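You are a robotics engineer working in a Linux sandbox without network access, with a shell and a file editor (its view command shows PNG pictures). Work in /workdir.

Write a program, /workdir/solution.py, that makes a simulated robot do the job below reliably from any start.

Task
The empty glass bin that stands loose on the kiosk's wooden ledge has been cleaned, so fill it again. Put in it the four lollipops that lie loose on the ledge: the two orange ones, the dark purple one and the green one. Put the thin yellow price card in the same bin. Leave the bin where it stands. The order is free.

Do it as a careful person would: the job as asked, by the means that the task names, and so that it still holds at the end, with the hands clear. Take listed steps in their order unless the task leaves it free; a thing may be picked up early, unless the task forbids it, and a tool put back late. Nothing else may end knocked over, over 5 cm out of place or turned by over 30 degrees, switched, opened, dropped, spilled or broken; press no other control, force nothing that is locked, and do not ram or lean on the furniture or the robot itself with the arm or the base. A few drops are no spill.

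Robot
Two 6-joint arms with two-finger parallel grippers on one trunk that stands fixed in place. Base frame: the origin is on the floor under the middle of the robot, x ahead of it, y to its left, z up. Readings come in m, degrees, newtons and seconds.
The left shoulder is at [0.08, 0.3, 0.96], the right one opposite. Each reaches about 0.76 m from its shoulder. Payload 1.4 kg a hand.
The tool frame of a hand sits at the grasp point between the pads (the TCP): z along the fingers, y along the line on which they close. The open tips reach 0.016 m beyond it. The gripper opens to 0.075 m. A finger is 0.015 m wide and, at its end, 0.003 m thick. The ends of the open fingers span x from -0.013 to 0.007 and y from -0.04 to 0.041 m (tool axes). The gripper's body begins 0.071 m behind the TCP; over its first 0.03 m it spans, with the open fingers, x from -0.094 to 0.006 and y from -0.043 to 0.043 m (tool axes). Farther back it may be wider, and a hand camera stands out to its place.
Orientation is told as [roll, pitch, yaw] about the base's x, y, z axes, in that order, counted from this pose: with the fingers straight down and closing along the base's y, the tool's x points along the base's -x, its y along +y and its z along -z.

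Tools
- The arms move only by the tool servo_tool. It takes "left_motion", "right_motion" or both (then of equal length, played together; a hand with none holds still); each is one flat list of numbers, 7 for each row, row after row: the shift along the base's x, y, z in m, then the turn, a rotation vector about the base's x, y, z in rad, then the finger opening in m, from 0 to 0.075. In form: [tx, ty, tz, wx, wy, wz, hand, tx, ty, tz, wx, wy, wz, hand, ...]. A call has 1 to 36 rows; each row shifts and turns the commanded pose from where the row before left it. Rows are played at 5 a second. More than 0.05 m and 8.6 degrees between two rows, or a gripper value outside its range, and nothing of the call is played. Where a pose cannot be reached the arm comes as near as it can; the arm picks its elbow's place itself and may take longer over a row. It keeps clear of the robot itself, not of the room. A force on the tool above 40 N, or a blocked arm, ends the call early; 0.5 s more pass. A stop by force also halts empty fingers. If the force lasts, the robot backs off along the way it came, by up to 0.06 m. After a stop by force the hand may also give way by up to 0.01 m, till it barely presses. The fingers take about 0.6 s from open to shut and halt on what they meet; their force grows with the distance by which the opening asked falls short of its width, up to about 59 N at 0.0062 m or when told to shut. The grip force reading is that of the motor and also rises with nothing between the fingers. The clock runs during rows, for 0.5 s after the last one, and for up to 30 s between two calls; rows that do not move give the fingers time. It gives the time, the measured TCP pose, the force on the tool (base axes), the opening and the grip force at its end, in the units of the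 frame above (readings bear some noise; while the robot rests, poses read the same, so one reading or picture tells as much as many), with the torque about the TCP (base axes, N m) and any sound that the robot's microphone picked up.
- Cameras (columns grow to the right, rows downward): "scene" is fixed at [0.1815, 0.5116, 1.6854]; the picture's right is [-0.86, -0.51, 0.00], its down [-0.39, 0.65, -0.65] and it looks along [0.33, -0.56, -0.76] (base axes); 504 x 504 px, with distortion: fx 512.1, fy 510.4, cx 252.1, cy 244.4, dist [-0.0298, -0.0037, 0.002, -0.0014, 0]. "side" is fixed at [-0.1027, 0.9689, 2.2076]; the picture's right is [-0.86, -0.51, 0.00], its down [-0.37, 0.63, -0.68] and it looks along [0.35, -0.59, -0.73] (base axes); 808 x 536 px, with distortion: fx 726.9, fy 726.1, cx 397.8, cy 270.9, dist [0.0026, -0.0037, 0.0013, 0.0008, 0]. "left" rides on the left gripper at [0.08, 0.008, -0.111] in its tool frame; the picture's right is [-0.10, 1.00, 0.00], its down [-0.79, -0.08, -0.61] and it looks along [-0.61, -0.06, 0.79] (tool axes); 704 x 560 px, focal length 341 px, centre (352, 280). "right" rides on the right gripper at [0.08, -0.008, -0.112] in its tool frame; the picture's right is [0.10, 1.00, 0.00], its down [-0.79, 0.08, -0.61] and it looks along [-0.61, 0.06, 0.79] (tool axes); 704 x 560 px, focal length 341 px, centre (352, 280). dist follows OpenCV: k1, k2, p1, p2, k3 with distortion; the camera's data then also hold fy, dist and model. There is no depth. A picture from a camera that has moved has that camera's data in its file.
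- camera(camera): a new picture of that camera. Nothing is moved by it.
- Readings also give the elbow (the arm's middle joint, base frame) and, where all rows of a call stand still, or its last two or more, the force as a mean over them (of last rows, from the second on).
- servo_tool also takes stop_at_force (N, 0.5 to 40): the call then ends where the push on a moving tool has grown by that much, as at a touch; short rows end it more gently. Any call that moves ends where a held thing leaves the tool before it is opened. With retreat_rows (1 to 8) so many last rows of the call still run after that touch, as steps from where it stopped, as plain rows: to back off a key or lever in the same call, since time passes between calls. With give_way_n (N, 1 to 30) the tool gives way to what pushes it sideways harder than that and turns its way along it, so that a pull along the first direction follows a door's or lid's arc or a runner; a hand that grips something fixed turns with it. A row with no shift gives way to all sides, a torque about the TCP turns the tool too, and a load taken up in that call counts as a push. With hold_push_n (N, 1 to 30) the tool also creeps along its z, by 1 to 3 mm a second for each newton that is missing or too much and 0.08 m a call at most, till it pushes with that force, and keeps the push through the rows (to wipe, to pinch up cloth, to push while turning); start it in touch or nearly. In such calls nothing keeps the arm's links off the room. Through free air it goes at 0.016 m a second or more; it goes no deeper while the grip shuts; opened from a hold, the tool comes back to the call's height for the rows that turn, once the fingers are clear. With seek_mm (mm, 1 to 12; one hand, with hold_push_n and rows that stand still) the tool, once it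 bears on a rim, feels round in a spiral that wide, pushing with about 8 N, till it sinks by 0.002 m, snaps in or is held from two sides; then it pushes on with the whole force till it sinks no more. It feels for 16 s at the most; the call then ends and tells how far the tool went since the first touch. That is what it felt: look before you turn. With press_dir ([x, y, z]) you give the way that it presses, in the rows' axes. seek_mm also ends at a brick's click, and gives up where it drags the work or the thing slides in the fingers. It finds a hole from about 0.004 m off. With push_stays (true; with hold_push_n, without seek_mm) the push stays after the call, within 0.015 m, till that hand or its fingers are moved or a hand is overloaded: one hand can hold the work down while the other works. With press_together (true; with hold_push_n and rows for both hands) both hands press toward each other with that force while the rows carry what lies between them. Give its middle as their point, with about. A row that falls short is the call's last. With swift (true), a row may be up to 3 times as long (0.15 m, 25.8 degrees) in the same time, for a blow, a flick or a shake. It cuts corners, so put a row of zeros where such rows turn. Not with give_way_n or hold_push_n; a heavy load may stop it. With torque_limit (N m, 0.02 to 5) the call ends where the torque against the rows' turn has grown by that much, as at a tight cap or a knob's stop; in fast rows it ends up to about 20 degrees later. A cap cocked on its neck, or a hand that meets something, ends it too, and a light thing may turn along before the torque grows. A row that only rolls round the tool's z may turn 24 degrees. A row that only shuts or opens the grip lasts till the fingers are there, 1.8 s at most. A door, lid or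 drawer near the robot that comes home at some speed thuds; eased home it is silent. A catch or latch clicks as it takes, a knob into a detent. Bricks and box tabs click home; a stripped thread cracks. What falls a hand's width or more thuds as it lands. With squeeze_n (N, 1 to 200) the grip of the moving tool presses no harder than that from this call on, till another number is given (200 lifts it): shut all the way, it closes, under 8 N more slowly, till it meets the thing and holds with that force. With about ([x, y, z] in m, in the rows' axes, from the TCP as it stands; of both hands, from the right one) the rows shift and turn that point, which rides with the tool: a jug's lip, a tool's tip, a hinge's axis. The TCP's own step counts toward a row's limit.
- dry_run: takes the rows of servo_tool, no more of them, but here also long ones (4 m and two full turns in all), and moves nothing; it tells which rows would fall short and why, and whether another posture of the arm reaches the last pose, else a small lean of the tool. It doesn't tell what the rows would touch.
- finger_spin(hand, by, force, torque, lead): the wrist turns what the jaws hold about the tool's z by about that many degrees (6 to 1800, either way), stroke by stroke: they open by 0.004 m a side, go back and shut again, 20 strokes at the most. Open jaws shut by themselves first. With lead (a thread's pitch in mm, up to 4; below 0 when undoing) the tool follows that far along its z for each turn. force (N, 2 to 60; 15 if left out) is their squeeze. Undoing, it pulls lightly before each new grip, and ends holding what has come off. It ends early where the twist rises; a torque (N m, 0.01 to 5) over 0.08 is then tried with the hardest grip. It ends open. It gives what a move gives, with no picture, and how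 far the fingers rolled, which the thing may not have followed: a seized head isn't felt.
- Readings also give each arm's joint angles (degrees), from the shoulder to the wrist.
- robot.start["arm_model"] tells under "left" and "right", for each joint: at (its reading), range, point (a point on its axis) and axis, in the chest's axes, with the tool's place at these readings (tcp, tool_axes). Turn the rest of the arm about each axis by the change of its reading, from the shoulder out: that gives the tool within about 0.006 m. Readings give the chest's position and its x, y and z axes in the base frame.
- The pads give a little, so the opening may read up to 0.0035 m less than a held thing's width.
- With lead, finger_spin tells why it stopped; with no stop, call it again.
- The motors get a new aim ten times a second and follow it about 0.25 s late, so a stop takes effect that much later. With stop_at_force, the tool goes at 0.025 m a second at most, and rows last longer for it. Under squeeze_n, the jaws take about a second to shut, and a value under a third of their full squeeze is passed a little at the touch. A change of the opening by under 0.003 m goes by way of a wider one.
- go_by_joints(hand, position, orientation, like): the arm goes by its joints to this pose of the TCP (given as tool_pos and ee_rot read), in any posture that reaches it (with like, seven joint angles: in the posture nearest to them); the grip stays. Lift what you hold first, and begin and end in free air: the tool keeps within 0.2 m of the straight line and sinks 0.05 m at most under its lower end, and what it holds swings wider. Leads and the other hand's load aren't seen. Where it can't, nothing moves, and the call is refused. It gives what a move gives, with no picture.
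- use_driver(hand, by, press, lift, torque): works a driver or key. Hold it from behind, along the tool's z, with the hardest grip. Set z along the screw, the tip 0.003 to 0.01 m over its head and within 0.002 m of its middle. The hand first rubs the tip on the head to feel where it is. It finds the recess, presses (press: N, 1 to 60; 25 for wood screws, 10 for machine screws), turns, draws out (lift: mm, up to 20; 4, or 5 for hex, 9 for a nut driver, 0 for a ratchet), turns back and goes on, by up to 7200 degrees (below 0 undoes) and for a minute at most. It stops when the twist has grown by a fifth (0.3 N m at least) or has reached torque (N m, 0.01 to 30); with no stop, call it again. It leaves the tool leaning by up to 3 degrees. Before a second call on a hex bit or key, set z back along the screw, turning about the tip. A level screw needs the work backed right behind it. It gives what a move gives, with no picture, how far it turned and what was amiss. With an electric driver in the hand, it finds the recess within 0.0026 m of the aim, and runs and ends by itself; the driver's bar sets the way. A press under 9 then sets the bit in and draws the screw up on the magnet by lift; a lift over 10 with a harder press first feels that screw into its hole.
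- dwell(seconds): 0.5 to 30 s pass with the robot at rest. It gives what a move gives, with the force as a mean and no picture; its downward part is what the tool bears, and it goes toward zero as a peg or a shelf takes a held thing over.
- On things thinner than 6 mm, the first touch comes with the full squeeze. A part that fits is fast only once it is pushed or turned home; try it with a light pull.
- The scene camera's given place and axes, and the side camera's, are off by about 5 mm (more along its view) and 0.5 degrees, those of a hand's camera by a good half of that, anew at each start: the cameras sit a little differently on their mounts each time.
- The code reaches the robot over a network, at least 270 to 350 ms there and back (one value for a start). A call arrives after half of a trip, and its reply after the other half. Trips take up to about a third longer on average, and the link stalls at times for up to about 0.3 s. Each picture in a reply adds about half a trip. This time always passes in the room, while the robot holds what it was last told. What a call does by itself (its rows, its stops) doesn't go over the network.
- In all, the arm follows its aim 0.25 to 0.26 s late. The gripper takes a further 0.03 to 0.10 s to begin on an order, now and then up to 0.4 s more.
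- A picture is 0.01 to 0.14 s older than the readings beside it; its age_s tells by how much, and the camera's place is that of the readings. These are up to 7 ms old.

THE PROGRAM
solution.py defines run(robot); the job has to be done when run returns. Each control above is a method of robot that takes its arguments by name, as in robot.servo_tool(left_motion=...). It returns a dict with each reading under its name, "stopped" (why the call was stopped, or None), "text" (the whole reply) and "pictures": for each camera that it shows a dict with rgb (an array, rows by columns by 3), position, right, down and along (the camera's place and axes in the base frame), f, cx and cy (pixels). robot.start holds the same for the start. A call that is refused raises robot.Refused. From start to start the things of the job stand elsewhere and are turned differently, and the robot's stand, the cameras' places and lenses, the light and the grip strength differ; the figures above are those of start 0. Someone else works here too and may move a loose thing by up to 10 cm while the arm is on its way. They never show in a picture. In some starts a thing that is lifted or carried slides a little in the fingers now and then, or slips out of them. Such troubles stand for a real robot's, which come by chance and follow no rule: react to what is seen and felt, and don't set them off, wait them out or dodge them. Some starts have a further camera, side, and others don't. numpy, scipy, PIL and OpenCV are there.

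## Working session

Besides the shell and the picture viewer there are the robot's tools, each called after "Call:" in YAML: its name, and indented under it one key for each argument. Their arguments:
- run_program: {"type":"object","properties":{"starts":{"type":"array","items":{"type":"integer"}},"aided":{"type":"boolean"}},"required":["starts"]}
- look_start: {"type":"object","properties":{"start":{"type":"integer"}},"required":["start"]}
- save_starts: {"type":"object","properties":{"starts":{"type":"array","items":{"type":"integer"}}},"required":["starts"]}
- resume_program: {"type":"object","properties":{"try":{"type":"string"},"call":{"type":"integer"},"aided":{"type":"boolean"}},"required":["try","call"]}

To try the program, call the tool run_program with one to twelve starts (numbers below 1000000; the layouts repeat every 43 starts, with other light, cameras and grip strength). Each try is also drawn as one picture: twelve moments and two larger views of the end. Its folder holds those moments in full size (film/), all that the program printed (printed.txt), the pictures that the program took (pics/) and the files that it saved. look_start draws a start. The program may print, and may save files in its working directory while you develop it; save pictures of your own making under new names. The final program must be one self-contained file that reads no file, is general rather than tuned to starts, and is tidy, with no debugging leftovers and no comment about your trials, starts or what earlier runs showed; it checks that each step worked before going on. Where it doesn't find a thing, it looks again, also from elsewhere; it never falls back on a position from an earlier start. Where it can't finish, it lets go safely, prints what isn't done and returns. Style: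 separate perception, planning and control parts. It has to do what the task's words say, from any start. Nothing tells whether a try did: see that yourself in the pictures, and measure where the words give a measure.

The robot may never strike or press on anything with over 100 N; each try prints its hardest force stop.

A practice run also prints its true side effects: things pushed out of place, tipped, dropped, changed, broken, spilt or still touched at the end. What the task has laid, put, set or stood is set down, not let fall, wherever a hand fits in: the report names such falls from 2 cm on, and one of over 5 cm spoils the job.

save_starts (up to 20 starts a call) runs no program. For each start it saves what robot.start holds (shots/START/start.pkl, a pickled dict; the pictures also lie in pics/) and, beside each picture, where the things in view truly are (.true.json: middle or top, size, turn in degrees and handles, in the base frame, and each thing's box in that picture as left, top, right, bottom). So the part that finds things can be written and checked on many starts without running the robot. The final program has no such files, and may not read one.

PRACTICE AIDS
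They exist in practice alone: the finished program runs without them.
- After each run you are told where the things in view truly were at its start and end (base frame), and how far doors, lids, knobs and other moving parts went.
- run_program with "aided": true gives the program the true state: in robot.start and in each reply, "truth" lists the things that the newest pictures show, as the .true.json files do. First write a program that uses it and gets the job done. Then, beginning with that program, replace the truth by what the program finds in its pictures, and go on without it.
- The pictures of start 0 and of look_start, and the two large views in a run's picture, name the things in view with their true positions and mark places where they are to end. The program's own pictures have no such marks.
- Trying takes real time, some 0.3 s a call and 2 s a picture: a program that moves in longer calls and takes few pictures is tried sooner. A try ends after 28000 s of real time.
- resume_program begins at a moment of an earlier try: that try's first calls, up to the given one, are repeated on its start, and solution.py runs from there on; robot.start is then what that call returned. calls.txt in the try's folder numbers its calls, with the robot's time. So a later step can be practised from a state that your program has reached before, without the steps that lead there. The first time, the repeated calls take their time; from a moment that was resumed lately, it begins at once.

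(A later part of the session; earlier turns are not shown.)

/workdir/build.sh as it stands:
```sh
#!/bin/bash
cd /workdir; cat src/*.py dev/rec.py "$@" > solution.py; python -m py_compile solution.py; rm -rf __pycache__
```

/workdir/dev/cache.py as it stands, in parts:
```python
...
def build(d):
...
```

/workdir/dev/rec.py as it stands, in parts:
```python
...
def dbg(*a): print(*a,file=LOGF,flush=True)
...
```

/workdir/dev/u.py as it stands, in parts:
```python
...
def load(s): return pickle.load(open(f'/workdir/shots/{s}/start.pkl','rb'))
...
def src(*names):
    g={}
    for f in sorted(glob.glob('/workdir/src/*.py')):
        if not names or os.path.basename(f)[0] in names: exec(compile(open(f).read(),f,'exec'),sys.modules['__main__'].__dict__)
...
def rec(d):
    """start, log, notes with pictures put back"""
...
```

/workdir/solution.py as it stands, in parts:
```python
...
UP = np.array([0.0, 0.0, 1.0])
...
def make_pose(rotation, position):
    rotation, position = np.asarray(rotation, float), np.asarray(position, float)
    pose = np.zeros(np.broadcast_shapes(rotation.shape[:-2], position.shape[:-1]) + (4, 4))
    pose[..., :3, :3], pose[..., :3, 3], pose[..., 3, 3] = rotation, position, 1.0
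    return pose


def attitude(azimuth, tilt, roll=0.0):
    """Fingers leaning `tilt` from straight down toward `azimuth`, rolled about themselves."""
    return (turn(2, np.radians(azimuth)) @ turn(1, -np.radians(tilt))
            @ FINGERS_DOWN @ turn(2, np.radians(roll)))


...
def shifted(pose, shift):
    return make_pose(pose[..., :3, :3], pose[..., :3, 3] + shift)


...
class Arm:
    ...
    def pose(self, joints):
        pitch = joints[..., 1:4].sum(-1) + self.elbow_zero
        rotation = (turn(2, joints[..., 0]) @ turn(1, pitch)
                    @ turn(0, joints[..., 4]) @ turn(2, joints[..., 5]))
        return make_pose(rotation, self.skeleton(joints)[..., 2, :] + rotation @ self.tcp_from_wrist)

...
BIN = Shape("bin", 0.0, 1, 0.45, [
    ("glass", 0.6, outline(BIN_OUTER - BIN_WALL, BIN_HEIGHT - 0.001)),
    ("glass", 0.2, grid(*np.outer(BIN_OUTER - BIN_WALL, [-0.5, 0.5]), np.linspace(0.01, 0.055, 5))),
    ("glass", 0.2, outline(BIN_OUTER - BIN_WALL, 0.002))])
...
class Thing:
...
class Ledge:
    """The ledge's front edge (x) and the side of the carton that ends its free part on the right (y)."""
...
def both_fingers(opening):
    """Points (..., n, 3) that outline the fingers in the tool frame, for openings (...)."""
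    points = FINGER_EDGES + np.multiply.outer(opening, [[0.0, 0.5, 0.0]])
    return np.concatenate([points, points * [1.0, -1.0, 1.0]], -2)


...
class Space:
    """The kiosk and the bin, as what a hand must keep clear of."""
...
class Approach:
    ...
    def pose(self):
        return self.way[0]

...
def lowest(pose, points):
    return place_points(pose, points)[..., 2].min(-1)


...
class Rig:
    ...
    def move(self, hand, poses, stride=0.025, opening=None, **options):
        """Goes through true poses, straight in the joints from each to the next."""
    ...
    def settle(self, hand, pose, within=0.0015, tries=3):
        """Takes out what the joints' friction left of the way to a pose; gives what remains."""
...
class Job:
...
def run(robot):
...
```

Call:
run_program:
  starts: [1,2,4,5,6,8,9,10,12,22,28,37]
  aided: true

```text
start 1: the program ran to its end; ended at 431 s after 181 calls; force stops 0; side effects: lollipop was let fall 3 cm into its place; picture: runs/008_start1/film.png
truly, at the start (base frame, m): price card middle [0.545, -0.185, 0.931], turned -90.0 degrees; $ 250 glass bin top [0.568, 0.011, 0.934], turned 90.0 degrees; lollipop middle [0.565, 0.148, 0.939], turned -30.0 degrees; lollipop middle [0.584, 0.191, 0.939], turned -15.0 degrees; lollipop middle [0.621, -0.156, 0.939], turned -104.0 degrees; dotted lollipop middle [0.676, 0.144, 0.939], turned -80.0 degrees; taped note middle [0.497, -0.425, 0.878]; key fob middle [0.567, 0.291, 0.936], turned -125.0 degrees; chocolate wafer middle [0.557, -0.287, 0.957], turned -4.0 degrees; delivery note middle [0.602, 0.319, 0.93]; blue wafer carton middle [0.59, -0.289, 0.964], turned -94.0 degrees; brass door key middle [0.608, 0.308, 0.932], turned to -0.0 degrees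 (shut -35.0, open 100.0); delivery note middle [0.608, 0.326, 0.931]; steel door key middle [0.61, 0.317, 0.934], turned to 0.0 degrees (shut -35.0, open 100.0); sealed wafer carton middle [0.582, -0.399, 0.958], turned -94.0 degrees; mobile phone middle [0.6, 0.378, 0.935], turned -91.0 degrees
truly, at the end (base frame, m): price card middle [0.535, -0.177, 0.931], turned -90.0 degrees; $ 250 glass bin top [0.577, 0.011, 0.934], turned 93.0 degrees; lollipop middle [0.597, -0.003, 0.943], turned -28.0 degrees; lollipop middle [0.586, -0.023, 0.943], turned -20.0 degrees; lollipop middle [0.612, 0.023, 0.943], turned -35.0 degrees; dotted lollipop middle [0.676, 0.144, 0.939], turned -80.0 degrees; chocolate wafer middle [0.557, -0.287, 0.957], turned -4.0 degrees; key fob middle [0.567, 0.291, 0.936], turned -125.0 degrees; wrapped toffee middle [0.556, -0.397, 1.038], turned 75.0 degrees; taped note middle [0.497, -0.425, 0.878]; wrapped toffee middle [0.576, -0.393, 1.055], turned -20.0 degrees; wrapped toffee middle [0.587, -0.392, 1.038], turned -108.0 degrees; wrapped bonbon middle [0.561, -0.379, 1.166], turned 179.0 degrees; wrapped toffee middle [0.58, -0.417, 1.052], turned 170.0 degrees; wrapped toffee middle [0.565, -0.447, 1.038], turned -41.0 degrees; blue wafer carton middle [0.59, -0.289, 0.964], turned -94.0 degrees
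truly, parts that move: brass door key turns from -35 (shut) to 100 (open) degrees: -0 at the start, -0 to -0 on the way, -0 at the end; steel door key turns from -35 (shut) to 100 (open) degrees: 0 at the start, 0 to 0 on the way, 0 at the end

start 2: the program crashed; ended at 115 s after 49 calls; force stops 0; side effects: none; picture: runs/008_start2/film.png
truly, at the start (base frame, m): price card middle [0.482, -0.181, 0.931], turned -98.0 degrees; lollipop middle [0.515, 0.148, 0.939], turned -30.0 degrees; lollipop middle [0.534, 0.191, 0.939], turned -15.0 degrees; lollipop middle [0.566, -0.184, 0.939], turned -74.0 degrees; dotted lollipop middle [0.605, 0.135, 0.938], turned -2.0 degrees; taped note middle [0.447, -0.425, 0.878]; chocolate wafer middle [0.507, -0.287, 0.941], turned -4.0 degrees; chocolate wafer middle [0.507, -0.287, 0.957], turned -4.0 degrees; key fob middle [0.517, 0.291, 0.936], turned -125.0 degrees; blue wafer carton middle [0.54, -0.289, 0.964], turned -94.0 degrees; delivery note middle [0.552, 0.319, 0.93]; sealed wafer carton middle [0.532, -0.399, 0.958], turned -94.0 degrees; brass door key middle [0.558, 0.308, 0.932], turned to -0.0 degrees (shut -35.0, open 100.0); delivery note middle [0.558, 0.326, 0.931]; steel door key middle [0.56, 0.317, 0.934], turned to 0.0 degrees (shut -35.0, open 100.0); mobile phone middle [0.55, 0.378, 0.935], turned -91.0 degrees
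truly, at the end (base frame, m): price card middle [0.482, -0.181, 0.931], turned -98.0 degrees; $ 250 glass bin top [0.515, 0.015, 0.934], turned -90.0 degrees; lollipop middle [0.515, 0.148, 0.939], turned -30.0 degrees; lollipop middle [0.534, 0.191, 0.939], turned -15.0 degrees; lollipop middle [0.566, -0.184, 0.939], turned -74.0 degrees; dotted lollipop middle [0.605, 0.135, 0.938], turned -2.0 degrees; chocolate wafer middle [0.507, -0.287, 0.957], turned -4.0 degrees; key fob middle [0.517, 0.291, 0.936], turned -125.0 degrees; chocolate wafer middle [0.507, -0.287, 0.941], turned -4.0 degrees; wrapped toffee middle [0.506, -0.397, 1.038], turned 75.0 degrees; wrapped toffee middle [0.526, -0.393, 1.055], turned -20.0 degrees; taped note middle [0.447, -0.425, 0.878]; wrapped toffee middle [0.537, -0.392, 1.038], turned -108.0 degrees; delivery note middle [0.552, 0.319, 0.93]; blue wafer carton middle [0.54, -0.289, 0.964], turned -94.0 degrees; wrapped toffee middle [0.53, -0.417, 1.052], turned 170.0 degrees
truly, parts that move: brass door key turns from -35 (shut) to 100 (open) degrees: -0 at the start, -0 to -0 on the way, -0 at the end; steel door key turns from -35 (shut) to 100 (open) degrees: 0 at the start, 0 to 0 on the way, 0 at the end
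Traceback (most recent call last):
  File "solution.py", line 1294, in run
    try: main(r)
         ~~~~^^^
  File "solution.py", line 1229, in main
    job.scan()
    ~~~~~~~~^^
  File "solution.py", line 1128, in scan
    self.travel(hand, self.planner(hand).viewpoint(target, rolls))
    ~~~~~~~~~~~^^^^^^^^^^^^^^^^^^^^^^^^^^^^^^^^^^^^^^^^^^^^^^^^^^^
  File "solution.py", line 1102, in travel
    raise Setback("there is no free way")
<run_path>.Setback: there is no free way

start 4: the program ran to its end; ended at 451 s after 189 calls; force stops 0; side effects: lolly w2 was dropped, not set down; dotted lollipop was let fall 8 cm into its place; picture: runs/008_start4/film.png
truly, at the start (base frame, m): price card middle [0.495, -0.235, 0.931], turned -90.0 degrees; $ 250 glass bin top [0.537, -0.047, 0.934], turned -72.0 degrees; lollipop middle [0.515, 0.098, 0.939], turned -30.0 degrees; lollipop middle [0.534, 0.141, 0.939], turned -15.0 degrees; lollipop middle [0.578, -0.183, 0.939], turned 140.0 degrees; dotted lollipop middle [0.627, 0.135, 0.939], turned -95.0 degrees; chocolate wafer middle [0.507, -0.337, 0.941], turned -4.0 degrees; chocolate wafer middle [0.507, -0.337, 0.957], turned -4.0 degrees; key fob middle [0.517, 0.241, 0.936], turned -125.0 degrees; taped note middle [0.447, -0.475, 0.878]; mobile phone middle [0.55, 0.328, 0.935], turned -91.0 degrees; delivery note middle [0.552, 0.269, 0.93]; blue wafer carton middle [0.54, -0.339, 0.964], turned -94.0 degrees; delivery note middle [0.558, 0.276, 0.931]; brass door key middle [0.558, 0.258, 0.932], turned to -0.0 degrees (shut -35.0, open 100.0); steel door key middle [0.56, 0.267, 0.934], turned to 0.0 degrees (shut -35.0, open 100.0)
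truly, at the end (base frame, m): price card middle [0.483, -0.217, 0.931], turned -91.0 degrees; $ 250 glass bin top [0.541, -0.046, 0.934], turned -72.0 degrees; lollipop middle [0.56, -0.062, 0.943], turned 32.0 degrees; lollipop middle [0.543, -0.048, 0.943], turned 11.0 degrees; lollipop middle [0.542, -0.015, 0.943], turned -165.0 degrees; dotted lollipop middle [0.585, 0.106, 0.939], turned -97.0 degrees; chocolate wafer middle [0.507, -0.337, 0.957], turned -4.0 degrees; chocolate wafer middle [0.507, -0.337, 0.941], turned -4.0 degrees; key fob middle [0.517, 0.241, 0.936], turned -125.0 degrees; chew packet middle [0.535, 0.411, 1.02], turned 1.0 degrees; wrapped toffee middle [0.506, -0.447, 1.038], turned 75.0 degrees; blue wafer carton middle [0.54, -0.339, 0.964], turned -94.0 degrees; mobile phone middle [0.55, 0.328, 0.935], turned -91.0 degrees; delivery note middle [0.552, 0.269, 0.93]; wrapped mint middle [0.506, 0.471, 1.021], turned 165.0 degrees; delivery note middle [0.558, 0.276, 0.931]
truly, parts that move: brass door key turns from -35 (shut) to 100 (open) degrees: -0 at the start, -0 to -0 on the way, -0 at the end; steel door key turns from -35 (shut) to 100 (open) degrees: 0 at the start, 0 to 0 on the way, 0 at the end
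there is no free way

start 5: the program ran to its end; ended at 452 s after 200 calls; force stops 0; side effects: none; picture: runs/008_start5/film.png
truly, at the start (base frame, m): price card middle [0.545, -0.185, 0.931], turned -90.0 degrees; $ 250 glass bin top [0.588, 0.003, 0.934], turned -5.0 degrees; lollipop middle [0.565, 0.148, 0.939], turned -30.0 degrees; lollipop middle [0.584, 0.191, 0.939], turned -15.0 degrees; lollipop middle [0.611, -0.191, 0.939], turned -79.0 degrees; dotted lollipop middle [0.659, 0.209, 0.938], turned -17.0 degrees; taped note middle [0.497, -0.425, 0.878]; key fob middle [0.567, 0.291, 0.936], turned -125.0 degrees; chocolate wafer middle [0.557, -0.287, 0.957], turned -4.0 degrees; delivery note middle [0.602, 0.319, 0.93]; blue wafer carton middle [0.59, -0.289, 0.964], turned -94.0 degrees; brass door key middle [0.608, 0.308, 0.932], turned to -0.0 degrees (shut -35.0, open 100.0); delivery note middle [0.608, 0.326, 0.931]; steel door key middle [0.61, 0.317, 0.934], turned to 0.0 degrees (shut -35.0, open 100.0); mobile phone middle [0.6, 0.378, 0.935], turned -91.0 degrees; sealed wafer carton middle [0.582, -0.399, 0.958], turned -94.0 degrees
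truly, at the end (base frame, m): price card middle [0.534, -0.185, 0.931], turned -90.0 degrees; $ 250 glass bin top [0.588, 0.003, 0.934], turned -5.0 degrees; lollipop middle [0.616, 0.017, 0.943], turned -108.0 degrees; lollipop middle [0.602, -0.03, 0.943], turned -68.0 degrees; lollipop middle [0.632, -0.024, 0.943], turned -87.0 degrees; dotted lollipop middle [0.614, 0.0, 0.947], turned -63.0 degrees; chocolate wafer middle [0.557, -0.287, 0.957], turned -4.0 degrees; key fob middle [0.567, 0.291, 0.936], turned -125.0 degrees; wrapped toffee middle [0.556, -0.397, 1.038], turned 75.0 degrees; taped note middle [0.497, -0.425, 0.878]; wrapped toffee middle [0.565, -0.447, 1.038], turned -41.0 degrees; wrapped bonbon middle [0.561, -0.379, 1.166], turned 179.0 degrees; sealed wafer carton middle [0.582, -0.399, 0.958], turned -94.0 degrees; blue wafer carton middle [0.59, -0.289, 0.964], turned -94.0 degrees; wrapped bonbon middle [0.546, -0.389, 1.192], turned -95.0 degrees; wrapped toffee middle [0.558, -0.47, 1.07], turned -59.0 degrees
truly, parts that move: brass door key turns from -35 (shut) to 100 (open) degrees: -0 at the start, -0 to -0 on the way, -0 at the end; steel door key turns from -35 (shut) to 100 (open) degrees: 0 at the start, 0 to 0 on the way, 0 at the end

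start 6: the program ran to its end; ended at 436 s after 183 calls; force stops 0; side effects: none; picture: runs/008_start6/film.png
truly, at the start (base frame, m): price card middle [0.545, -0.185, 0.931], turned -90.0 degrees; $ 250 glass bin top [0.626, 0.034, 0.934], turned 91.0 degrees; lollipop middle [0.565, 0.148, 0.939], turned -30.0 degrees; lollipop middle [0.584, 0.191, 0.939], turned -15.0 degrees; lollipop middle [0.556, -0.084, 0.939], turned -16.0 degrees; dotted lollipop middle [0.661, 0.2, 0.938], turned 0.0 degrees; taped note middle [0.497, -0.425, 0.878]; chocolate wafer middle [0.557, -0.287, 0.941], turned -4.0 degrees; key fob middle [0.567, 0.291, 0.936], turned -125.0 degrees; chocolate wafer middle [0.557, -0.287, 0.957], turned -4.0 degrees; delivery note middle [0.602, 0.319, 0.93]; blue wafer carton middle [0.59, -0.289, 0.964], turned -94.0 degrees; brass door key middle [0.608, 0.308, 0.932], turned to -0.0 degrees (shut -35.0, open 100.0); delivery note middle [0.608, 0.326, 0.931]; steel door key middle [0.61, 0.317, 0.934], turned to 0.0 degrees (shut -35.0, open 100.0); mobile phone middle [0.6, 0.378, 0.935], turned -91.0 degrees
truly, at the end (base frame, m): price card middle [0.534, -0.184, 0.931], turned -90.0 degrees; $ 250 glass bin top [0.626, 0.034, 0.934], turned 91.0 degrees; lollipop middle [0.656, 0.016, 0.943], turned -31.0 degrees; lollipop middle [0.655, 0.015, 0.947], turned 20.0 degrees; lollipop middle [0.556, -0.084, 0.939], turned -16.0 degrees; dotted lollipop middle [0.626, 0.061, 0.943], turned 33.0 degrees; chocolate wafer middle [0.557, -0.287, 0.957], turned -4.0 degrees; chocolate wafer middle [0.557, -0.287, 0.941], turned -4.0 degrees; key fob middle [0.567, 0.291, 0.936], turned -125.0 degrees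; wrapped toffee middle [0.556, -0.397, 1.038], turned 75.0 degrees; taped note middle [0.497, -0.425, 0.878]; wrapped toffee middle [0.576, -0.393, 1.055], turned -20.0 degrees; blue wafer carton middle [0.59, -0.289, 0.964], turned -94.0 degrees; wrapped toffee middle [0.58, -0.417, 1.052], turned 170.0 degrees; wrapped bonbon middle [0.561, -0.379, 1.166], turned 179.0 degrees; wrapped toffee middle [0.565, -0.447, 1.038], turned -41.0 degrees
truly, parts that move: brass door key turns from -35 (shut) to 100 (open) degrees: -0 at the start, -0 to -0 on the way, -0 at the end; steel door key turns from -35 (shut) to 100 (open) degrees: 0 at the start, 0 to 0 on the way, 0 at the end
the lollipop isn't where it was

start 8: the program ran to its end; ended at 469 s after 200 calls; force stops 0; side effects: none; picture: runs/008_start8/film.png
truly, at the start (base frame, m): price card middle [0.592, -0.166, 0.931], turned 86.0 degrees; $ 250 glass bin top [0.634, -0.002, 0.934], turned 72.0 degrees; lollipop middle [0.615, 0.148, 0.939], turned -30.0 degrees; lollipop middle [0.634, 0.191, 0.939], turned -15.0 degrees; lollipop middle [0.685, -0.19, 0.939], turned -74.0 degrees; dotted lollipop middle [0.683, 0.232, 0.939], turned 16.0 degrees; taped note middle [0.547, -0.425, 0.878]; chocolate wafer middle [0.607, -0.287, 0.941], turned -4.0 degrees; key fob middle [0.617, 0.291, 0.936], turned -125.0 degrees; chocolate wafer middle [0.607, -0.287, 0.957], turned -4.0 degrees; delivery note middle [0.652, 0.319, 0.93]; blue wafer carton middle [0.64, -0.289, 0.964], turned -94.0 degrees; brass door key middle [0.658, 0.308, 0.932], turned to -0.0 degrees (shut -35.0, open 100.0); delivery note middle [0.658, 0.326, 0.931]; sealed wafer carton middle [0.632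, -0.399, 0.958], turned -94.0 degrees; steel door key middle [0.66, 0.317, 0.934], turned to 0.0 degrees (shut -35.0, open 100.0)
truly, at the end (base frame, m): price card middle [0.585, -0.167, 0.931], turned 86.0 degrees; $ 250 glass bin top [0.633, -0.002, 0.934], turned 71.0 degrees; lollipop middle [0.634, -0.032, 0.943], turned -29.0 degrees; lollipop middle [0.673, 0.034, 0.943], turned -10.0 degrees; lollipop middle [0.731, -0.17, 0.935], turned -27.0 degrees; dotted lollipop middle [0.648, -0.003, 0.943], turned -27.0 degrees; chocolate wafer middle [0.607, -0.287, 0.957], turned -4.0 degrees; wrapped toffee middle [0.606, -0.397, 1.038], turned 75.0 degrees; chocolate wafer middle [0.607, -0.287, 0.941], turned -4.0 degrees; key fob middle [0.617, 0.291, 0.936], turned -125.0 degrees; taped note middle [0.547, -0.425, 0.878]; wrapped bonbon middle [0.611, -0.379, 1.166], turned 179.0 degrees; wrapped bonbon middle [0.596, -0.389, 1.192], turned -95.0 degrees; wrapped toffee middle [0.615, -0.447, 1.038], turned -41.0 degrees; wrapped toffee middle [0.63, -0.417, 1.052], turned 170.0 degrees; wrapped bonbon middle [0.6, -0.426, 1.166], turned 101.0 degrees
truly, parts that move: brass door key turns from -35 (shut) to 100 (open) degrees: -0 at the start, -0 to -0 on the way, -0 at the end; steel door key turns from -35 (shut) to 100 (open) degrees: 0 at the start, 0 to 0 on the way, 0 at the end

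start 9: the program ran to its end; ended at 482 s after 208 calls; force stops 0; side effects: lollipop was let fall 4 cm into its place; picture: runs/008_start9/film.png
truly, at the start (base frame, m): price card middle [0.581, -0.191, 0.931], turned 164.0 degrees; $ 250 glass bin top [0.58, 0.013, 0.934], turned -105.0 degrees; lollipop middle [0.565, 0.148, 0.939], turned -30.0 degrees; lollipop middle [0.584, 0.191, 0.939], turned -15.0 degrees; lollipop middle [0.667, -0.132, 0.939], turned -88.0 degrees; dotted lollipop middle [0.661, 0.2, 0.938], turned 0.0 degrees; taped note middle [0.497, -0.425, 0.878]; chocolate wafer middle [0.557, -0.287, 0.957], turned -4.0 degrees; key fob middle [0.567, 0.291, 0.936], turned -125.0 degrees; blue wafer carton middle [0.59, -0.289, 0.964], turned -94.0 degrees; delivery note middle [0.602, 0.319, 0.93]; brass door key middle [0.608, 0.308, 0.932], turned to -0.0 degrees (shut -35.0, open 100.0); delivery note middle [0.608, 0.326, 0.931]; sealed wafer carton middle [0.582, -0.399, 0.958], turned -94.0 degrees; steel door key middle [0.61, 0.317, 0.934], turned to 0.0 degrees (shut -35.0, open 100.0); mobile phone middle [0.6, 0.378, 0.935], turned -91.0 degrees
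truly, at the end (base frame, m): price card middle [0.546, -0.172, 0.931], turned 164.0 degrees; $ 250 glass bin top [0.58, 0.013, 0.934], turned -105.0 degrees; lollipop middle [0.598, -0.013, 0.943], turned -25.0 degrees; lollipop middle [0.595, 0.013, 0.943], turned -29.0 degrees; lollipop middle [0.604, 0.042, 0.943], turned -26.0 degrees; dotted lollipop middle [0.556, 0.02, 0.958], turned -39.0 degrees; chocolate wafer middle [0.557, -0.287, 0.957], turned -4.0 degrees; wrapped toffee middle [0.556, -0.397, 1.038], turned 75.0 degrees; key fob middle [0.567, 0.291, 0.936], turned -125.0 degrees; taped note middle [0.497, -0.425, 0.878]; wrapped bonbon middle [0.561, -0.379, 1.166], turned 179.0 degrees; wrapped toffee middle [0.565, -0.447, 1.038], turned -41.0 degrees; wrapped bonbon middle [0.546, -0.389, 1.192], turned -95.0 degrees; sealed wafer carton middle [0.582, -0.399, 0.958], turned -94.0 degrees; blue wafer carton middle [0.59, -0.289, 0.964], turned -94.0 degrees; wrapped bonbon middle [0.55, -0.426, 1.166], turned 101.0 degrees
truly, parts that move: brass door key turns from -35 (shut) to 100 (open) degrees: -0 at the start, -0 to -0 on the way, -0 at the end; steel door key turns from -35 (shut) to 100 (open) degrees: 0 at the start, 0 to 0 on the way, 0 at the end

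start 10: the program crashed; ended at 132 s after 61 calls; force stops 0; side effects: none; picture: runs/008_start10/film.png
truly, at the start (base frame, m): price card middle [0.535, -0.121, 0.931], turned -77.0 degrees; $ 250 glass bin top [0.56, 0.019, 0.934], turned 90.0 degrees; lollipop middle [0.565, 0.148, 0.939], turned -30.0 degrees; lollipop middle [0.584, 0.191, 0.939], turned -15.0 degrees; lollipop middle [0.588, -0.214, 0.939], turned 172.0 degrees; dotted lollipop middle [0.661, 0.2, 0.938], turned 0.0 degrees; taped note middle [0.497, -0.425, 0.878]; chocolate wafer middle [0.557, -0.287, 0.941], turned -4.0 degrees; key fob middle [0.567, 0.291, 0.936], turned -125.0 degrees; chocolate wafer middle [0.557, -0.287, 0.957], turned -4.0 degrees; delivery note middle [0.602, 0.319, 0.93]; blue wafer carton middle [0.59, -0.289, 0.964], turned -94.0 degrees; brass door key middle [0.608, 0.308, 0.932], turned to -0.0 degrees (shut -35.0, open 100.0); delivery note middle [0.608, 0.326, 0.931]; steel door key middle [0.61, 0.317, 0.934], turned to 0.0 degrees (shut -35.0, open 100.0); sealed wafer carton middle [0.582, -0.399, 0.958], turned -94.0 degrees
truly, at the end (base frame, m): price card middle [0.535, -0.121, 0.931], turned -77.0 degrees; $ 250 glass bin top [0.56, 0.019, 0.934], turned 90.0 degrees; lollipop middle [0.565, 0.148, 0.939], turned -30.0 degrees; lollipop middle [0.584, 0.191, 0.939], turned -15.0 degrees; lollipop middle [0.588, -0.214, 0.939], turned 172.0 degrees; dotted lollipop middle [0.661, 0.2, 0.938], turned 0.0 degrees; chocolate wafer middle [0.557, -0.287, 0.957], turned -4.0 degrees; chocolate wafer middle [0.557, -0.287, 0.941], turned -4.0 degrees; blue wafer carton middle [0.59, -0.289, 0.964], turned -94.0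 degrees; chocolate wafer middle [0.624, -0.291, 0.957], turned -4.0 degrees; chocolate slab middle [0.612, -0.356, 1.072], turned 180.0 degrees; wrapped bonbon middle [0.561, -0.379, 1.166], turned 179.0 degrees; sealed wafer carton middle [0.582, -0.399, 0.958], turned -94.0 degrees; wrapped bonbon middle [0.606, -0.377, 1.171], turned -113.0 degrees; glass bin middle [0.56, 0.019, 0.962], turned 90.0 degrees; wrapped bonbon middle [0.546, -0.389, 1.192], turned -95.0 degrees
truly, parts that move: brass door key turns from -35 (shut) to 100 (open) degrees: -0 at the start, -0 to -0 on the way, -0 at the end; steel door key turns from -35 (shut) to 100 (open) degrees: 0 at the start, 0 to 0 on the way, 0 at the end
Traceback (most recent call last):
  File "solution.py", line 1294, in run
    try: main(r)
         ~~~~^^^
  File "solution.py", line 1229, in main
    job.scan()
    ~~~~~~~~^^
  File "solution.py", line 1130, in scan
    self.park(hand)
    ~~~~~~~~~^^^^^^
  File "solution.py", line 1106, in park
    self.travel(hand, mirrored(hand, *PARKED), opening=WIDE_OPEN)
    ~~~~~~~~~~~^^^^^^^^^^^^^^^^^^^^^^^^^^^^^^^^^^^^^^^^^^^^^^^^^^
  File "solution.py", line 1102, in travel
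    raise Setback("there is no free way")
<run_path>.Setback: there is no free way

start 12: the program crashed; ended at 114 s after 49 calls; force stops 0; side effects: none; picture: runs/008_start12/film.png
truly, at the start (base frame, m): price card middle [0.612, -0.146, 0.931], turned 11.0 degrees; $ 250 glass bin top [0.615, 0.065, 0.934], turned -90.0 degrees; lollipop middle [0.615, 0.198, 0.939], turned -30.0 degrees; lollipop middle [0.634, 0.241, 0.939], turned -15.0 degrees; lollipop middle [0.626, -0.04, 0.939], turned 160.0 degrees; dotted lollipop middle [0.726, 0.221, 0.939], turned 96.0 degrees; taped note middle [0.547, -0.375, 0.878]; key fob middle [0.617, 0.341, 0.936], turned -125.0 degrees; chocolate wafer middle [0.607, -0.237, 0.941], turned -4.0 degrees; chocolate wafer middle [0.607, -0.237, 0.957], turned -4.0 degrees; sealed wafer carton middle [0.632, -0.349, 0.958], turned -94.0 degrees; wrapped toffee middle [0.606, -0.347, 1.038], turned 75.0 degrees; blue wafer carton middle [0.64, -0.239, 0.964], turned -94.0 degrees; delivery note middle [0.652, 0.369, 0.93]; brass door key middle [0.658, 0.358, 0.932], turned to -0.0 degrees (shut -35.0, open 100.0); steel door key middle [0.66, 0.367, 0.934], turned to 0.0 degrees (shut -35.0, open 100.0)
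truly, at the end (base frame, m): price card middle [0.612, -0.146, 0.931], turned 11.0 degrees; $ 250 glass bin top [0.615, 0.065, 0.934], turned -90.0 degrees; lollipop middle [0.615, 0.198, 0.939], turned -30.0 degrees; lollipop middle [0.634, 0.241, 0.939], turned -15.0 degrees; lollipop middle [0.626, -0.04, 0.939], turned 160.0 degrees; dotted lollipop middle [0.726, 0.221, 0.939], turned 96.0 degrees; taped note middle [0.547, -0.375, 0.878]; wrapped toffee middle [0.606, -0.347, 1.038], turned 75.0 degrees; chocolate wafer middle [0.607, -0.237, 0.957], turned -4.0 degrees; chocolate wafer middle [0.607, -0.237, 0.941], turned -4.0 degrees; wrapped toffee middle [0.626, -0.343, 1.055], turned -20.0 degrees; wrapped toffee middle [0.615, -0.397, 1.038], turned -41.0 degrees; wrapped toffee middle [0.604, -0.434, 1.038], turned 56.0 degrees; wrapped toffee middle [0.608, -0.42, 1.07], turned -59.0 degrees; wrapped toffee middle [0.609, -0.423, 1.054], turned -46.0 degrees; key fob middle [0.617, 0.341, 0.936], turned -125.0 degrees
truly, parts that move: brass door key turns from -35 (shut) to 100 (open) degrees: -0 at the start, -0 to -0 on the way, -0 at the end; steel door key turns from -35 (shut) to 100 (open) degrees: 0 at the start, 0 to 0 on the way, 0 at the end
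Traceback (most recent call last):
  File "solution.py", line 1294, in run
    try: main(r)
         ~~~~^^^
  File "solution.py", line 1229, in main
    job.scan()
    ~~~~~~~~^^
  File "solution.py", line 1128, in scan
    self.travel(hand, self.planner(hand).viewpoint(target, rolls))
    ~~~~~~~~~~~^^^^^^^^^^^^^^^^^^^^^^^^^^^^^^^^^^^^^^^^^^^^^^^^^^^
  File "solution.py", line 1102, in travel
    raise Setback("there is no free way")
<run_path>.Setback: there is no free way

start 22: the program crashed; ended at 112 s after 49 calls; force stops 0; side effects: none; picture: runs/008_start22/film.png
truly, at the start (base frame, m): price card middle [0.624, -0.138, 0.931], turned 178.0 degrees; $ 250 glass bin top [0.641, 0.045, 0.934], turned 176.0 degrees; lollipop middle [0.615, 0.198, 0.939], turned -30.0 degrees; lollipop middle [0.634, 0.241, 0.939], turned -15.0 degrees; lollipop middle [0.643, -0.068, 0.939], turned -2.0 degrees; dotted lollipop middle [0.708, 0.211, 0.939], turned 43.0 degrees; taped note middle [0.547, -0.375, 0.878]; key fob middle [0.617, 0.341, 0.936], turned -125.0 degrees; chocolate wafer middle [0.607, -0.237, 0.941], turned -4.0 degrees; chocolate wafer middle [0.607, -0.237, 0.957], turned -4.0 degrees; sealed wafer carton middle [0.632, -0.349, 0.958], turned -94.0 degrees; wrapped toffee middle [0.606, -0.347, 1.038], turned 75.0 degrees; blue wafer carton middle [0.64, -0.239, 0.964], turned -94.0 degrees; delivery note middle [0.652, 0.369, 0.93]; brass door key middle [0.658, 0.358, 0.932], turned to -0.0 degrees (shut -35.0, open 100.0); steel door key middle [0.66, 0.367, 0.934], turned to 0.0 degrees (shut -35.0, open 100.0)
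truly, at the end (base frame, m): price card middle [0.624, -0.138, 0.931], turned 178.0 degrees; $ 250 glass bin top [0.641, 0.045, 0.934], turned 176.0 degrees; lollipop middle [0.615, 0.198, 0.939], turned -30.0 degrees; lollipop middle [0.634, 0.241, 0.939], turned -15.0 degrees; lollipop middle [0.643, -0.068, 0.939], turned -2.0 degrees; dotted lollipop middle [0.708, 0.211, 0.939], turned 43.0 degrees; taped note middle [0.547, -0.375, 0.878]; wrapped toffee middle [0.606, -0.347, 1.038], turned 75.0 degrees; chocolate wafer middle [0.607, -0.237, 0.957], turned -4.0 degrees; key fob middle [0.617, 0.341, 0.936], turned -125.0 degrees; chocolate wafer middle [0.607, -0.237, 0.941], turned -4.0 degrees; wrapped toffee middle [0.615, -0.397, 1.038], turned -41.0 degrees; wrapped toffee middle [0.604, -0.434, 1.038], turned 56.0 degrees; wrapped toffee middle [0.608, -0.42, 1.07], turned -59.0 degrees; wrapped toffee middle [0.609, -0.423, 1.054], turned -46.0 degrees; wrapped toffee middle [0.63, -0.367, 1.052], turned 170.0 degrees
truly, parts that move: brass door key turns from -35 (shut) to 100 (open) degrees: -0 at the start, -0 to -0 on the way, -0 at the end; steel door key turns from -35 (shut) to 100 (open) degrees: 0 at the start, 0 to 0 on the way, 0 at the end
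Traceback (most recent call last):
  File "solution.py", line 1294, in run
    try: main(r)
         ~~~~^^^
  File "solution.py", line 1229, in main
    job.scan()
    ~~~~~~~~^^
  File "solution.py", line 1128, in scan
    self.travel(hand, self.planner(hand).viewpoint(target, rolls))
    ~~~~~~~~~~~^^^^^^^^^^^^^^^^^^^^^^^^^^^^^^^^^^^^^^^^^^^^^^^^^^^
  File "solution.py", line 1102, in travel
    raise Setback("there is no free way")
<run_path>.Setback: there is no free way

start 28: the program ran to its end; ended at 471 s after 203 calls; force stops 0; side effects: lollipop was let fall 2 cm into its place; lollipop was let fall 2 cm into its place; picture: runs/008_start28/film.png
truly, at the start (base frame, m): price card middle [0.586, -0.216, 0.931], turned 83.0 degrees; $ 250 glass bin top [0.654, -0.054, 0.934], turned 89.0 degrees; lollipop middle [0.615, 0.098, 0.939], turned -30.0 degrees; lollipop middle [0.634, 0.141, 0.939], turned -15.0 degrees; lollipop middle [0.676, -0.184, 0.939], turned -84.0 degrees; dotted lollipop middle [0.71, 0.146, 0.938], turned -9.0 degrees; chocolate wafer middle [0.607, -0.337, 0.941], turned -4.0 degrees; chocolate wafer middle [0.607, -0.337, 0.957], turned -4.0 degrees; taped note middle [0.547, -0.475, 0.878]; key fob middle [0.617, 0.241, 0.936], turned -125.0 degrees; mobile phone middle [0.65, 0.328, 0.935], turned -91.0 degrees; blue wafer carton middle [0.64, -0.339, 0.964], turned -94.0 degrees; delivery note middle [0.652, 0.269, 0.93]; delivery note middle [0.658, 0.276, 0.931]; brass door key middle [0.658, 0.258, 0.932], turned to -0.0 degrees (shut -35.0, open 100.0); steel door key middle [0.66, 0.267, 0.934], turned to 0.0 degrees (shut -35.0, open 100.0)
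truly, at the end (base frame, m): price card middle [0.679, -0.047, 0.955], turned 173.0 degrees; $ 250 glass bin top [0.654, -0.054, 0.934], turned 89.0 degrees; lollipop middle [0.664, -0.097, 0.943], turned -2.0 degrees; lollipop middle [0.68, -0.076, 0.943], turned -22.0 degrees; lollipop middle [0.685, -0.05, 0.943], turned -27.0 degrees; dotted lollipop middle [0.638, -0.077, 0.948], turned -42.0 degrees; chocolate wafer middle [0.607, -0.337, 0.957], turned -4.0 degrees; chocolate wafer middle [0.607, -0.337, 0.941], turned -4.0 degrees; key fob middle [0.617, 0.241, 0.936], turned -125.0 degrees; wrapped toffee middle [0.606, -0.447, 1.038], turned 75.0 degrees; wrapped mint middle [0.606, 0.471, 1.021], turned 165.0 degrees; chew packet middle [0.635, 0.411, 1.02], turned 1.0 degrees; taped note middle [0.547, -0.475, 0.878]; wrapped mint middle [0.596, 0.492, 1.039], turned 93.0 degrees; wrapped mint middle [0.606, 0.482, 1.032], turned -127.0 degrees; wrapped mint middle [0.596, 0.492, 0.961], turned 93.0 degrees
truly, parts that move: brass door key turns from -35 (shut) to 100 (open) degrees: -0 at the start, -0 to -0 on the way, -0 at the end; steel door key turns from -35 (shut) to 100 (open) degrees: 0 at the start, 0 to 0 on the way, 0 at the end

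start 37: the program ran to its end; ended at 471 s after 204 calls; force stops 0; side effects: none; picture: runs/008_start37/film.png
truly, at the start (base frame, m): price card middle [0.495, -0.235, 0.931], turned -90.0 degrees; $ 250 glass bin top [0.524, -0.045, 0.934], turned 175.0 degrees; lollipop middle [0.515, 0.098, 0.939], turned -30.0 degrees; lollipop middle [0.534, 0.141, 0.939], turned -15.0 degrees; lollipop middle [0.562, -0.195, 0.939], turned 74.0 degrees; dotted lollipop middle [0.607, 0.101, 0.938], turned -12.0 degrees; chocolate wafer middle [0.507, -0.337, 0.941], turned -4.0 degrees; chocolate wafer middle [0.507, -0.337, 0.957], turned -4.0 degrees; key fob middle [0.517, 0.241, 0.936], turned -125.0 degrees; taped note middle [0.447, -0.475, 0.878]; mobile phone middle [0.55, 0.328, 0.935], turned -91.0 degrees; delivery note middle [0.552, 0.269, 0.93]; blue wafer carton middle [0.54, -0.339, 0.964], turned -94.0 degrees; delivery note middle [0.558, 0.276, 0.931]; brass door key middle [0.558, 0.258, 0.932], turned to -0.0 degrees (shut -35.0, open 100.0); steel door key middle [0.56, 0.267, 0.934], turned to 0.0 degrees (shut -35.0, open 100.0)
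truly, at the end (base frame, m): price card middle [0.52, -0.181, 0.931], turned -96.0 degrees; $ 250 glass bin top [0.535, -0.047, 0.934], turned -180.0 degrees; lollipop middle [0.562, -0.057, 0.943], turned -83.0 degrees; lollipop middle [0.552, -0.071, 0.945], turned -40.0 degrees; lollipop middle [0.541, -0.058, 0.957], turned 106.0 degrees; dotted lollipop middle [0.559, -0.014, 0.975], turned -69.0 degrees; chocolate wafer middle [0.507, -0.337, 0.957], turned -4.0 degrees; chocolate wafer middle [0.507, -0.337, 0.941], turned -4.0 degrees; key fob middle [0.517, 0.241, 0.936], turned -125.0 degrees; wrapped toffee middle [0.506, -0.447, 1.038], turned 75.0 degrees; chew packet middle [0.535, 0.411, 1.02], turned 1.0 degrees; blue wafer carton middle [0.54, -0.339, 0.964], turned -94.0 degrees; mobile phone middle [0.55, 0.328, 0.935], turned -91.0 degrees; delivery note middle [0.552, 0.269, 0.93]; wrapped mint middle [0.506, 0.471, 1.021], turned 165.0 degrees; wrapped toffee middle [0.526, -0.443, 1.055], turned -20.0 degrees
truly, parts that move: brass door key turns from -35 (shut) to 100 (open) degrees: -0 at the start, -0 to -0 on the way, -0 at the end; steel door key turns from -35 (shut) to 100 (open) degrees: 0 at the start, 0 to 0 on the way, 0 at the end
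```

```bash
cd /workdir; for s in 1 5 28; do echo == $s; sed -n '/DRAG/,$p' runs/008_start$s/dbg.txt; done; grep -h STOPPED runs/008*/dbg.txt; grep -n "grip.* 0.0 " runs/008_start{4,8}/dbg.txt
cat > dev/c1.py <<'E'
from u import *
src()
np.set_printoptions(linewidth=200,suppress=True,precision=1)
for s in sys.argv[1:]:
    st,log,notes=pickle.load(open(f'/workdir/runs/008_start{s}/rec.pkl','rb'))
    c=int([l for l in open(f'/workdir/runs/008_start{s}/dbg.txt') if 'DRAG' in l][0].split()[0][2:])
    mv={n[1]:n for n in notes if n[0]=='move'}
    for i in range(c,c+14):
        n,kw,r=log[i]; card=[t['centre'] for t in r['truth'] if t['name']=='price card']
        if i+1 in mv: print(s,i+1,'goal',mv[i+1][3][:3,3]*1e3,'got',mv[i+1][4][:3,3]*1e3,'F',r['right_contact_force'],card)
E
cd dev; python c1.py 1 5 28
```

```text
== 1
[c135 p44] DRAG right [ 0.544 -0.184  0.931  1.577] -9/30/0 1.4 [-0.03   0.018  0.   ]
[c139 p45] settle [-0.8 -0.9  1.1] [ 0.1 -0.2 -0.2] F [1.7, 0.8, -0.5]
[c147 p48] refine card 1 d [  7.5 -10.5   0.    2.5] 0.38
[c147 p48] CARD right [ 0.522 -0.176  0.931  1.621] -19/90/-90 7.0 30/28/-113 3.2 [0.529 0.014 1.022]
[c149 p48] settle [-0.6  1.6  2. ] [-0.3  0.   0.2] F [-1.5, 0.1, 3.4]
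[c154 p49] settle [ 0.6  0.5 -1.4] [0.1 0.  0.3] F [-0.2, 2.2, -2.0]
[c156 p50] grip right 0.0 -> 0.0 45.8
[c165 p54] settle [ 1.3 -0.3  4.1] [ 0.3 -0.2  0.1] F [-6.0, -5.5, -3.8]
[c170 p55] settle [-0.7  0.1  0.2] [ 0.1  0.4 -0. ] F [-1.8, -1.7, -1.1]
[c173 p57] grip right 0.022 -> 0.0222 0.0
[c180 p61] refine bin 2 d [-4.1 -1.9  0.   2.5] 0.38
[c180 p61] find lollipop [0.582 0.041 0.949 5.679] 0.80; [ 0.552 -0.012  0.949  5.947] 0.78; [0.564 0.015 0.949 5.772] 0.72;
cpu 80
== 5
[c153 p49] DRAG right [ 0.537 -0.175  0.931  1.571] -4/29/0 0.9 [-0.031  0.     0.   ]
[c158 p50] settle [ 0.9 -0.  -0.8] [ 0.1 -0.1 -0.1] F [3.6, 1.1, -0.5]
[c166 p53] refine card 1 d [ 6.7 -0.4  0.   2.1] 0.41
[c166 p53] CARD right [ 0.513 -0.175  0.931  1.608] -20/90/-90 7.2 19/40/-81 3.5 [0.544 0.016 1.024]
[c168 p53] settle [-1.2  1.4  1.5] [0.2 0.1 0.2] F [0.8, 1.8, 2.5]
[c173 p54] settle [ 0.9  0.4 -1.7] [0.  0.2 0.1] F [0.7, 1.9, -0.9]
[c175 p55] grip right 0.0 -> 0.0003 43.9
[c184 p59] settle [ 0.4 -0.1 -2.9] [-0.2  0.4 -0.2] F [0.1, -0.2, 0.6]
[c189 p60] settle [ 1.5  1.2 -3.5] [0. 0. 0.] F [8.8, 8.2, 3.6]
[c192 p62] grip right 0.022 -> 0.0222 0.1
[c199 p66] refine bin 2 d [-0.4  3.8  0.   0.4] 0.68
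[c199 p66] find lollipop [0.58  0.011 0.949 5.105] 0.82; [0.619 0.019 0.949 4.781] 0.75; [0.589 0.039 0.949 5.249] 0.60; [0.617 0.059 0.949 4.407] 0.57;
cpu 85
== 28
[c156 p49] DRAG right [ 0.584 -0.217  0.931  1.446] 4/34/0 0.8 [-0.022  0.001  0.   ]
[c161 p50] settle [ 0.4 -0.9  0.5] [ 0.  -0.1 -0.3] F [-6.1, -0.4, -3.5]
[c169 p53] refine card 1 d [16.9 -1.5  0.   0. ] 0.91
[c169 p53] CARD right [ 0.579 -0.217  0.931  1.446] -47/90/90 58.0 40/65/60 5.9 [ 0.688 -0.084  1.018]
[c171 p53] settle [-0.3  0.1 -0.9] [ 0.1  0.  -0.2] F [0.1, 1.5, 3.4]
[c176 p54] settle [ 0.6  0.3 -0.7] [-0.1  0.2  0. ] F [-1.2, -0.2, -1.4]
[c178 p55] grip right 0.0 -> 0.0 52.7
[c187 p59] settle [1.  0.1 3. ] [ 0.1 -0.   0.1] F [3.6, 1.8, 1.6]
[c192 p60] settle [ 0.4  0.3 -5.6] [-0.3  0.6 -0. ] F [-3.6, -0.5, -0.7]
[c195 p62] grip right 0.022 -> 0.0221 0.1
[c202 p66] refine bin 2 d [-2.6 -1.1  0.   0. ] 0.65
[c202 p66] find lollipop [ 0.627 -0.096  0.949 -0.044] 0.70; [ 0.609 -0.055  0.949  5.616] 0.52;
cpu 87
runs/008_start4/dbg.txt:13:[c71 p30] grip left 0.0 -> 0.0286 26.3
runs/008_start4/dbg.txt:25:[c94 p35] grip left 0.0 -> 0.0274 27.1
runs/008_start4/dbg.txt:37:[c114 p40] grip right 0.0 -> 0.0276 28.8
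runs/008_start4/dbg.txt:49:[c138 p45] grip left 0.0 -> 0.0314 27.4
runs/008_start4/dbg.txt:57:[c166 p52] grip right 0.0 -> 0.0 44.9
runs/008_start8/dbg.txt:13:[c71 p30] grip left 0.0 -> 0.0271 26.6
runs/008_start8/dbg.txt:25:[c93 p35] grip left 0.0 -> 0.0279 27.0
runs/008_start8/dbg.txt:37:[c113 p40] grip left 0.0 -> 0.0271 26.9
runs/008_start8/dbg.txt:49:[c137 p45] grip right 0.0 -> 0.0001 0.1
runs/008_start8/dbg.txt:63:[c175 p55] grip right 0.0 -> 0.0 42.7
1 136 goal [ 543.9 -182.9 1025. ] got [ 549.6 -177.2 1016.8] F [12.8, 4.6, 4.6] [[0.545, -0.185, 0.931]]
1 138 goal [ 543.9 -182.9  959.4] got [ 543.3 -184.5  960.9] F [7.8, 3.0, 2.0] [[0.545, -0.185, 0.931]]
1 139 goal [ 543.9 -182.9  959.4] got [ 543.1 -183.8  960.5] F [1.7, 0.8, -0.5] [[0.545, -0.185, 0.931]]
1 140 goal [ 543.9 -182.9  933.8] got [ 545.4 -182.4  946.7] F [5.3, 2.2, 5.1] [[0.547, -0.185, 0.931]]
1 142 goal [ 515.3 -164.3  946.7] got [ 525.9 -167.   946.7] F [5.9, 2.0, 3.2] [[0.538, -0.178, 0.931]]
1 144 goal [ 525.9 -167.   981.7] got [ 513.1 -167.1  967.3] F [-1.7, -0.4, -2.5] [[0.535, -0.177, 0.931]]
1 145 goal [ 513.8 -164.7 1025. ] got [ 512.5 -164.6 1034.3] F [-3.3, -1.2, -2.5] [[0.535, -0.177, 0.931]]
1 146 goal [ 460.1 -161.9 1045.1] got [ 463.6 -160.6 1039.5] F [-0.6, -0.3, -1.4] [[0.535, -0.177, 0.931]]
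1 148 goal [ 426.2 -119.  1028. ] got [ 424.2 -116.9 1032.3] F [3.7, 4.1, -1.5] [[0.535, -0.177, 0.931]]
1 149 goal [ 426.2 -119.   933. ] got [ 425.6 -117.4  935. ] F [-1.5, 0.1, 3.4] [[0.535, -0.177, 0.931]]
5 154 goal [ 536.9 -174.6 1025. ] got [ 537.5 -170.4 1025.8] F [-11.0, -2.4, -6.6] [[0.545, -0.185, 0.931]]
5 156 goal [ 536.9 -174.6  959.5] got [ 537.4 -176.2  950.4] F [7.8, 3.6, 1.6] [[0.545, -0.185, 0.931]]
5 157 goal [ 536.9 -174.6  959.5] got [ 537.9 -175.2  957.7] F [4.2, 0.6, 0.2] [[0.545, -0.185, 0.931]]
5 158 goal [ 536.9 -174.6  959.5] got [ 537.8 -174.6  958.6] F [3.6, 1.1, -0.5] [[0.545, -0.185, 0.931]]
5 159 goal [ 536.9 -174.6  933.9] got [ 539.1 -174.3  948.7] F [6.9, 1.7, 4.5] [[0.546, -0.185, 0.931]]
5 161 goal [ 507.8 -174.2  948.7] got [ 514.  -173.2  948.7] F [6.1, 2.4, 2.4] [[0.535, -0.185, 0.931]]
5 163 goal [ 514.  -173.2  983.7] got [ 505.8 -175.4  971.9] F [-2.3, -1.0, -1.7] [[0.534, -0.185, 0.931]]
5 164 goal [ 505.7 -174.5 1025. ] got [ 504.2 -174.6 1030.5] F [-5.8, -1.5, -4.3] [[0.534, -0.185, 0.931]]
5 165 goal [ 454.7 -169.5 1045.7] got [ 458.3 -169.1 1043.5] F [2.4, 1.8, -0.3] [[0.534, -0.185, 0.931]]
5 167 goal [ 419.3 -121.1 1028. ] got [ 418.  -120.2 1031.8] F [2.9, 2.7, 1.0] [[0.534, -0.185, 0.931]]
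28 157 goal [ 582.8 -217.5 1025. ] got [ 583.2 -211.2 1027.5] F [3.7, 0.1, 3.7] [[0.586, -0.216, 0.931]]
28 159 goal [ 582.8 -217.5  959.2] got [ 584.5 -217.6  947.4] F [10.6, 1.8, 3.2] [[0.586, -0.216, 0.931]]
28 160 goal [ 582.8 -217.5  959.2] got [ 582.5 -218.9  955.3] F [1.3, 0.3, -2.6] [[0.586, -0.216, 0.931]]
28 161 goal [ 582.8 -217.5  959.2] got [ 583.1 -218.3  959.7] F [-6.1, -0.4, -3.5] [[0.586, -0.216, 0.931]]
28 162 goal [ 582.8 -217.5  933.6] got [ 585.2 -217.2  946.4] F [8.0, 2.0, 3.9] [[0.587, -0.216, 0.931]]
28 164 goal [ 563.3 -216.1  946.4] got [ 566.1 -217.6  946.1] F [3.8, 0.9, 1.0] [[0.581, -0.216, 0.931]]
28 166 goal [ 566.1 -217.6  981.1] got [ 561.2 -218.1  973.7] F [-2.5, -1.3, -2.5] [[0.581, -0.216, 0.931]]
28 167 goal [ 560.9 -216.3 1025. ] got [ 559.7 -216.7 1033.1] F [-11.4, -4.0, -6.8] [[0.581, -0.216, 0.931]]
28 168 goal [ 506.9 -203.6 1045.7] got [ 511.5 -203.  1039.7] F [-0.3, -1.1, -1.2] [[0.581, -0.216, 0.931]]
28 170 goal [ 492.3 -210.3 1028. ] got [ 489.7 -209.5 1036.7] F [0.7, 0.2, 3.1] [[0.581, -0.216, 0.931]]
```

```bash
cd /workdir; cat > dev/mkres.py <<'E'
"""usage: mkres.py run experiment.py : solution.py that restores the calibration of that run"""
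import pickle,sys,base64,subprocess,re
st,log,notes=pickle.load(open(f'/workdir/runs/{sys.argv[1]}/rec.pkl','rb'))
cal=[n for n in notes if n[0]=='cal'][-1]
b=[l for l in open(f'/workdir/runs/{sys.argv[1]}/dbg.txt') if 'find bin' in l][-1]
b=[float(x) for x in re.search(r'find bin \[(.*?)\]',b).group(1).split()]
st={k:v for k,v in st.items() if k not in('truth','text')}
blob=base64.b64encode(pickle.dumps((st,cal[1],cal[2],b))).decode()
open('/tmp/res.py','w').write(f'''
import base64
def restored(robot):
    st,cal,ledge,b=pickle.loads(base64.b64decode("{blob}"))
    now=robot.start; robot.start=st; job=Job(robot); job.rig.reply=now
    for h,a in job.rig.arms.items():
        a.errors,a.levelling=cal[h]; job.rig.asked_opening[h]=float(np.clip(now[h+"_opening"],0,0.075))
    job.space=Space(Ledge(*ledge),Thing(BIN,np.array(b),1))
    return job
def true_card(r):
    t=[t for t in r['truth'] if t['name']=='price card'][0]; return np.r_[t['centre'],np.radians(t['yaw'])]
''')
subprocess.run(['/workdir/build.sh','/tmp/res.py',sys.argv[2]])
E
cat > dev/x1.py <<'E'
def main(robot):
    job=restored(robot); rig=job.rig; h='right'; sign=1
    def trial(att_,opening,depth,stride):
        nonlocal sign
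        c=true_card(rig.reply); ax=attitude(*att_); P=make_pose(ax,c[:3]+[-0.006,0.01,0]-ax@[0.0,0,0.016]); P=shifted(P,(0.931-lowest(P,both_fingers(opening)))*UP)
        sign=1 if c[1]<-0.17 else -1
        rig.move(h,shifted(P,0.025*UP),opening=opening); rig.move(h,shifted(P,0.008*UP),stride=0.006); rig.settle(h,shifted(P,0.006*UP),within=0.002,tries=2)
        rig.move(h,shifted(P,-depth*UP),stride=0.006); p0=rig.pose(h); c0=true_card(rig.reply); F0=rig.reply['right_contact_force']
        rig.move(h,shifted(p0,[0,sign*0.03,0]),stride=stride); p1=rig.pose(h); c1=true_card(rig.reply)
        print(att_,opening,depth,stride,'dz',((p0-P)[2,3]*1e3).round(1),'tool',((p1-p0)[:3,3]*1e3).round(0),'card',((c1-c0)*[1e3,1e3,1e3,57]).round(0),F0)
        rig.move(h,shifted(p1,0.03*UP),stride=0.01)
    robot.camera(camera='scene')
    for d,s in ((0.004,0.006),(0.008,0.006),(0.03,0.006),(0.014,0.002),(0.014,0.03)): trial((0,28,0),0.0,d,s)
    trial((0,28,0),0.03,0.012,0.006)
    trial((0,15,0),0.0,0.012,0.006)
    trial((0,45,0),0.0,0.012,0.006)
    trial((0,15,-45),0.0,0.012,0.006)
    trial((0,10,-90),0.0,0.012,0.006)
    trial((0,30,-90),0.0,0.012,0.006)
E
python dev/mkres.py 008_start5 /workdir/dev/x1.py
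```

```text
(no output)
```

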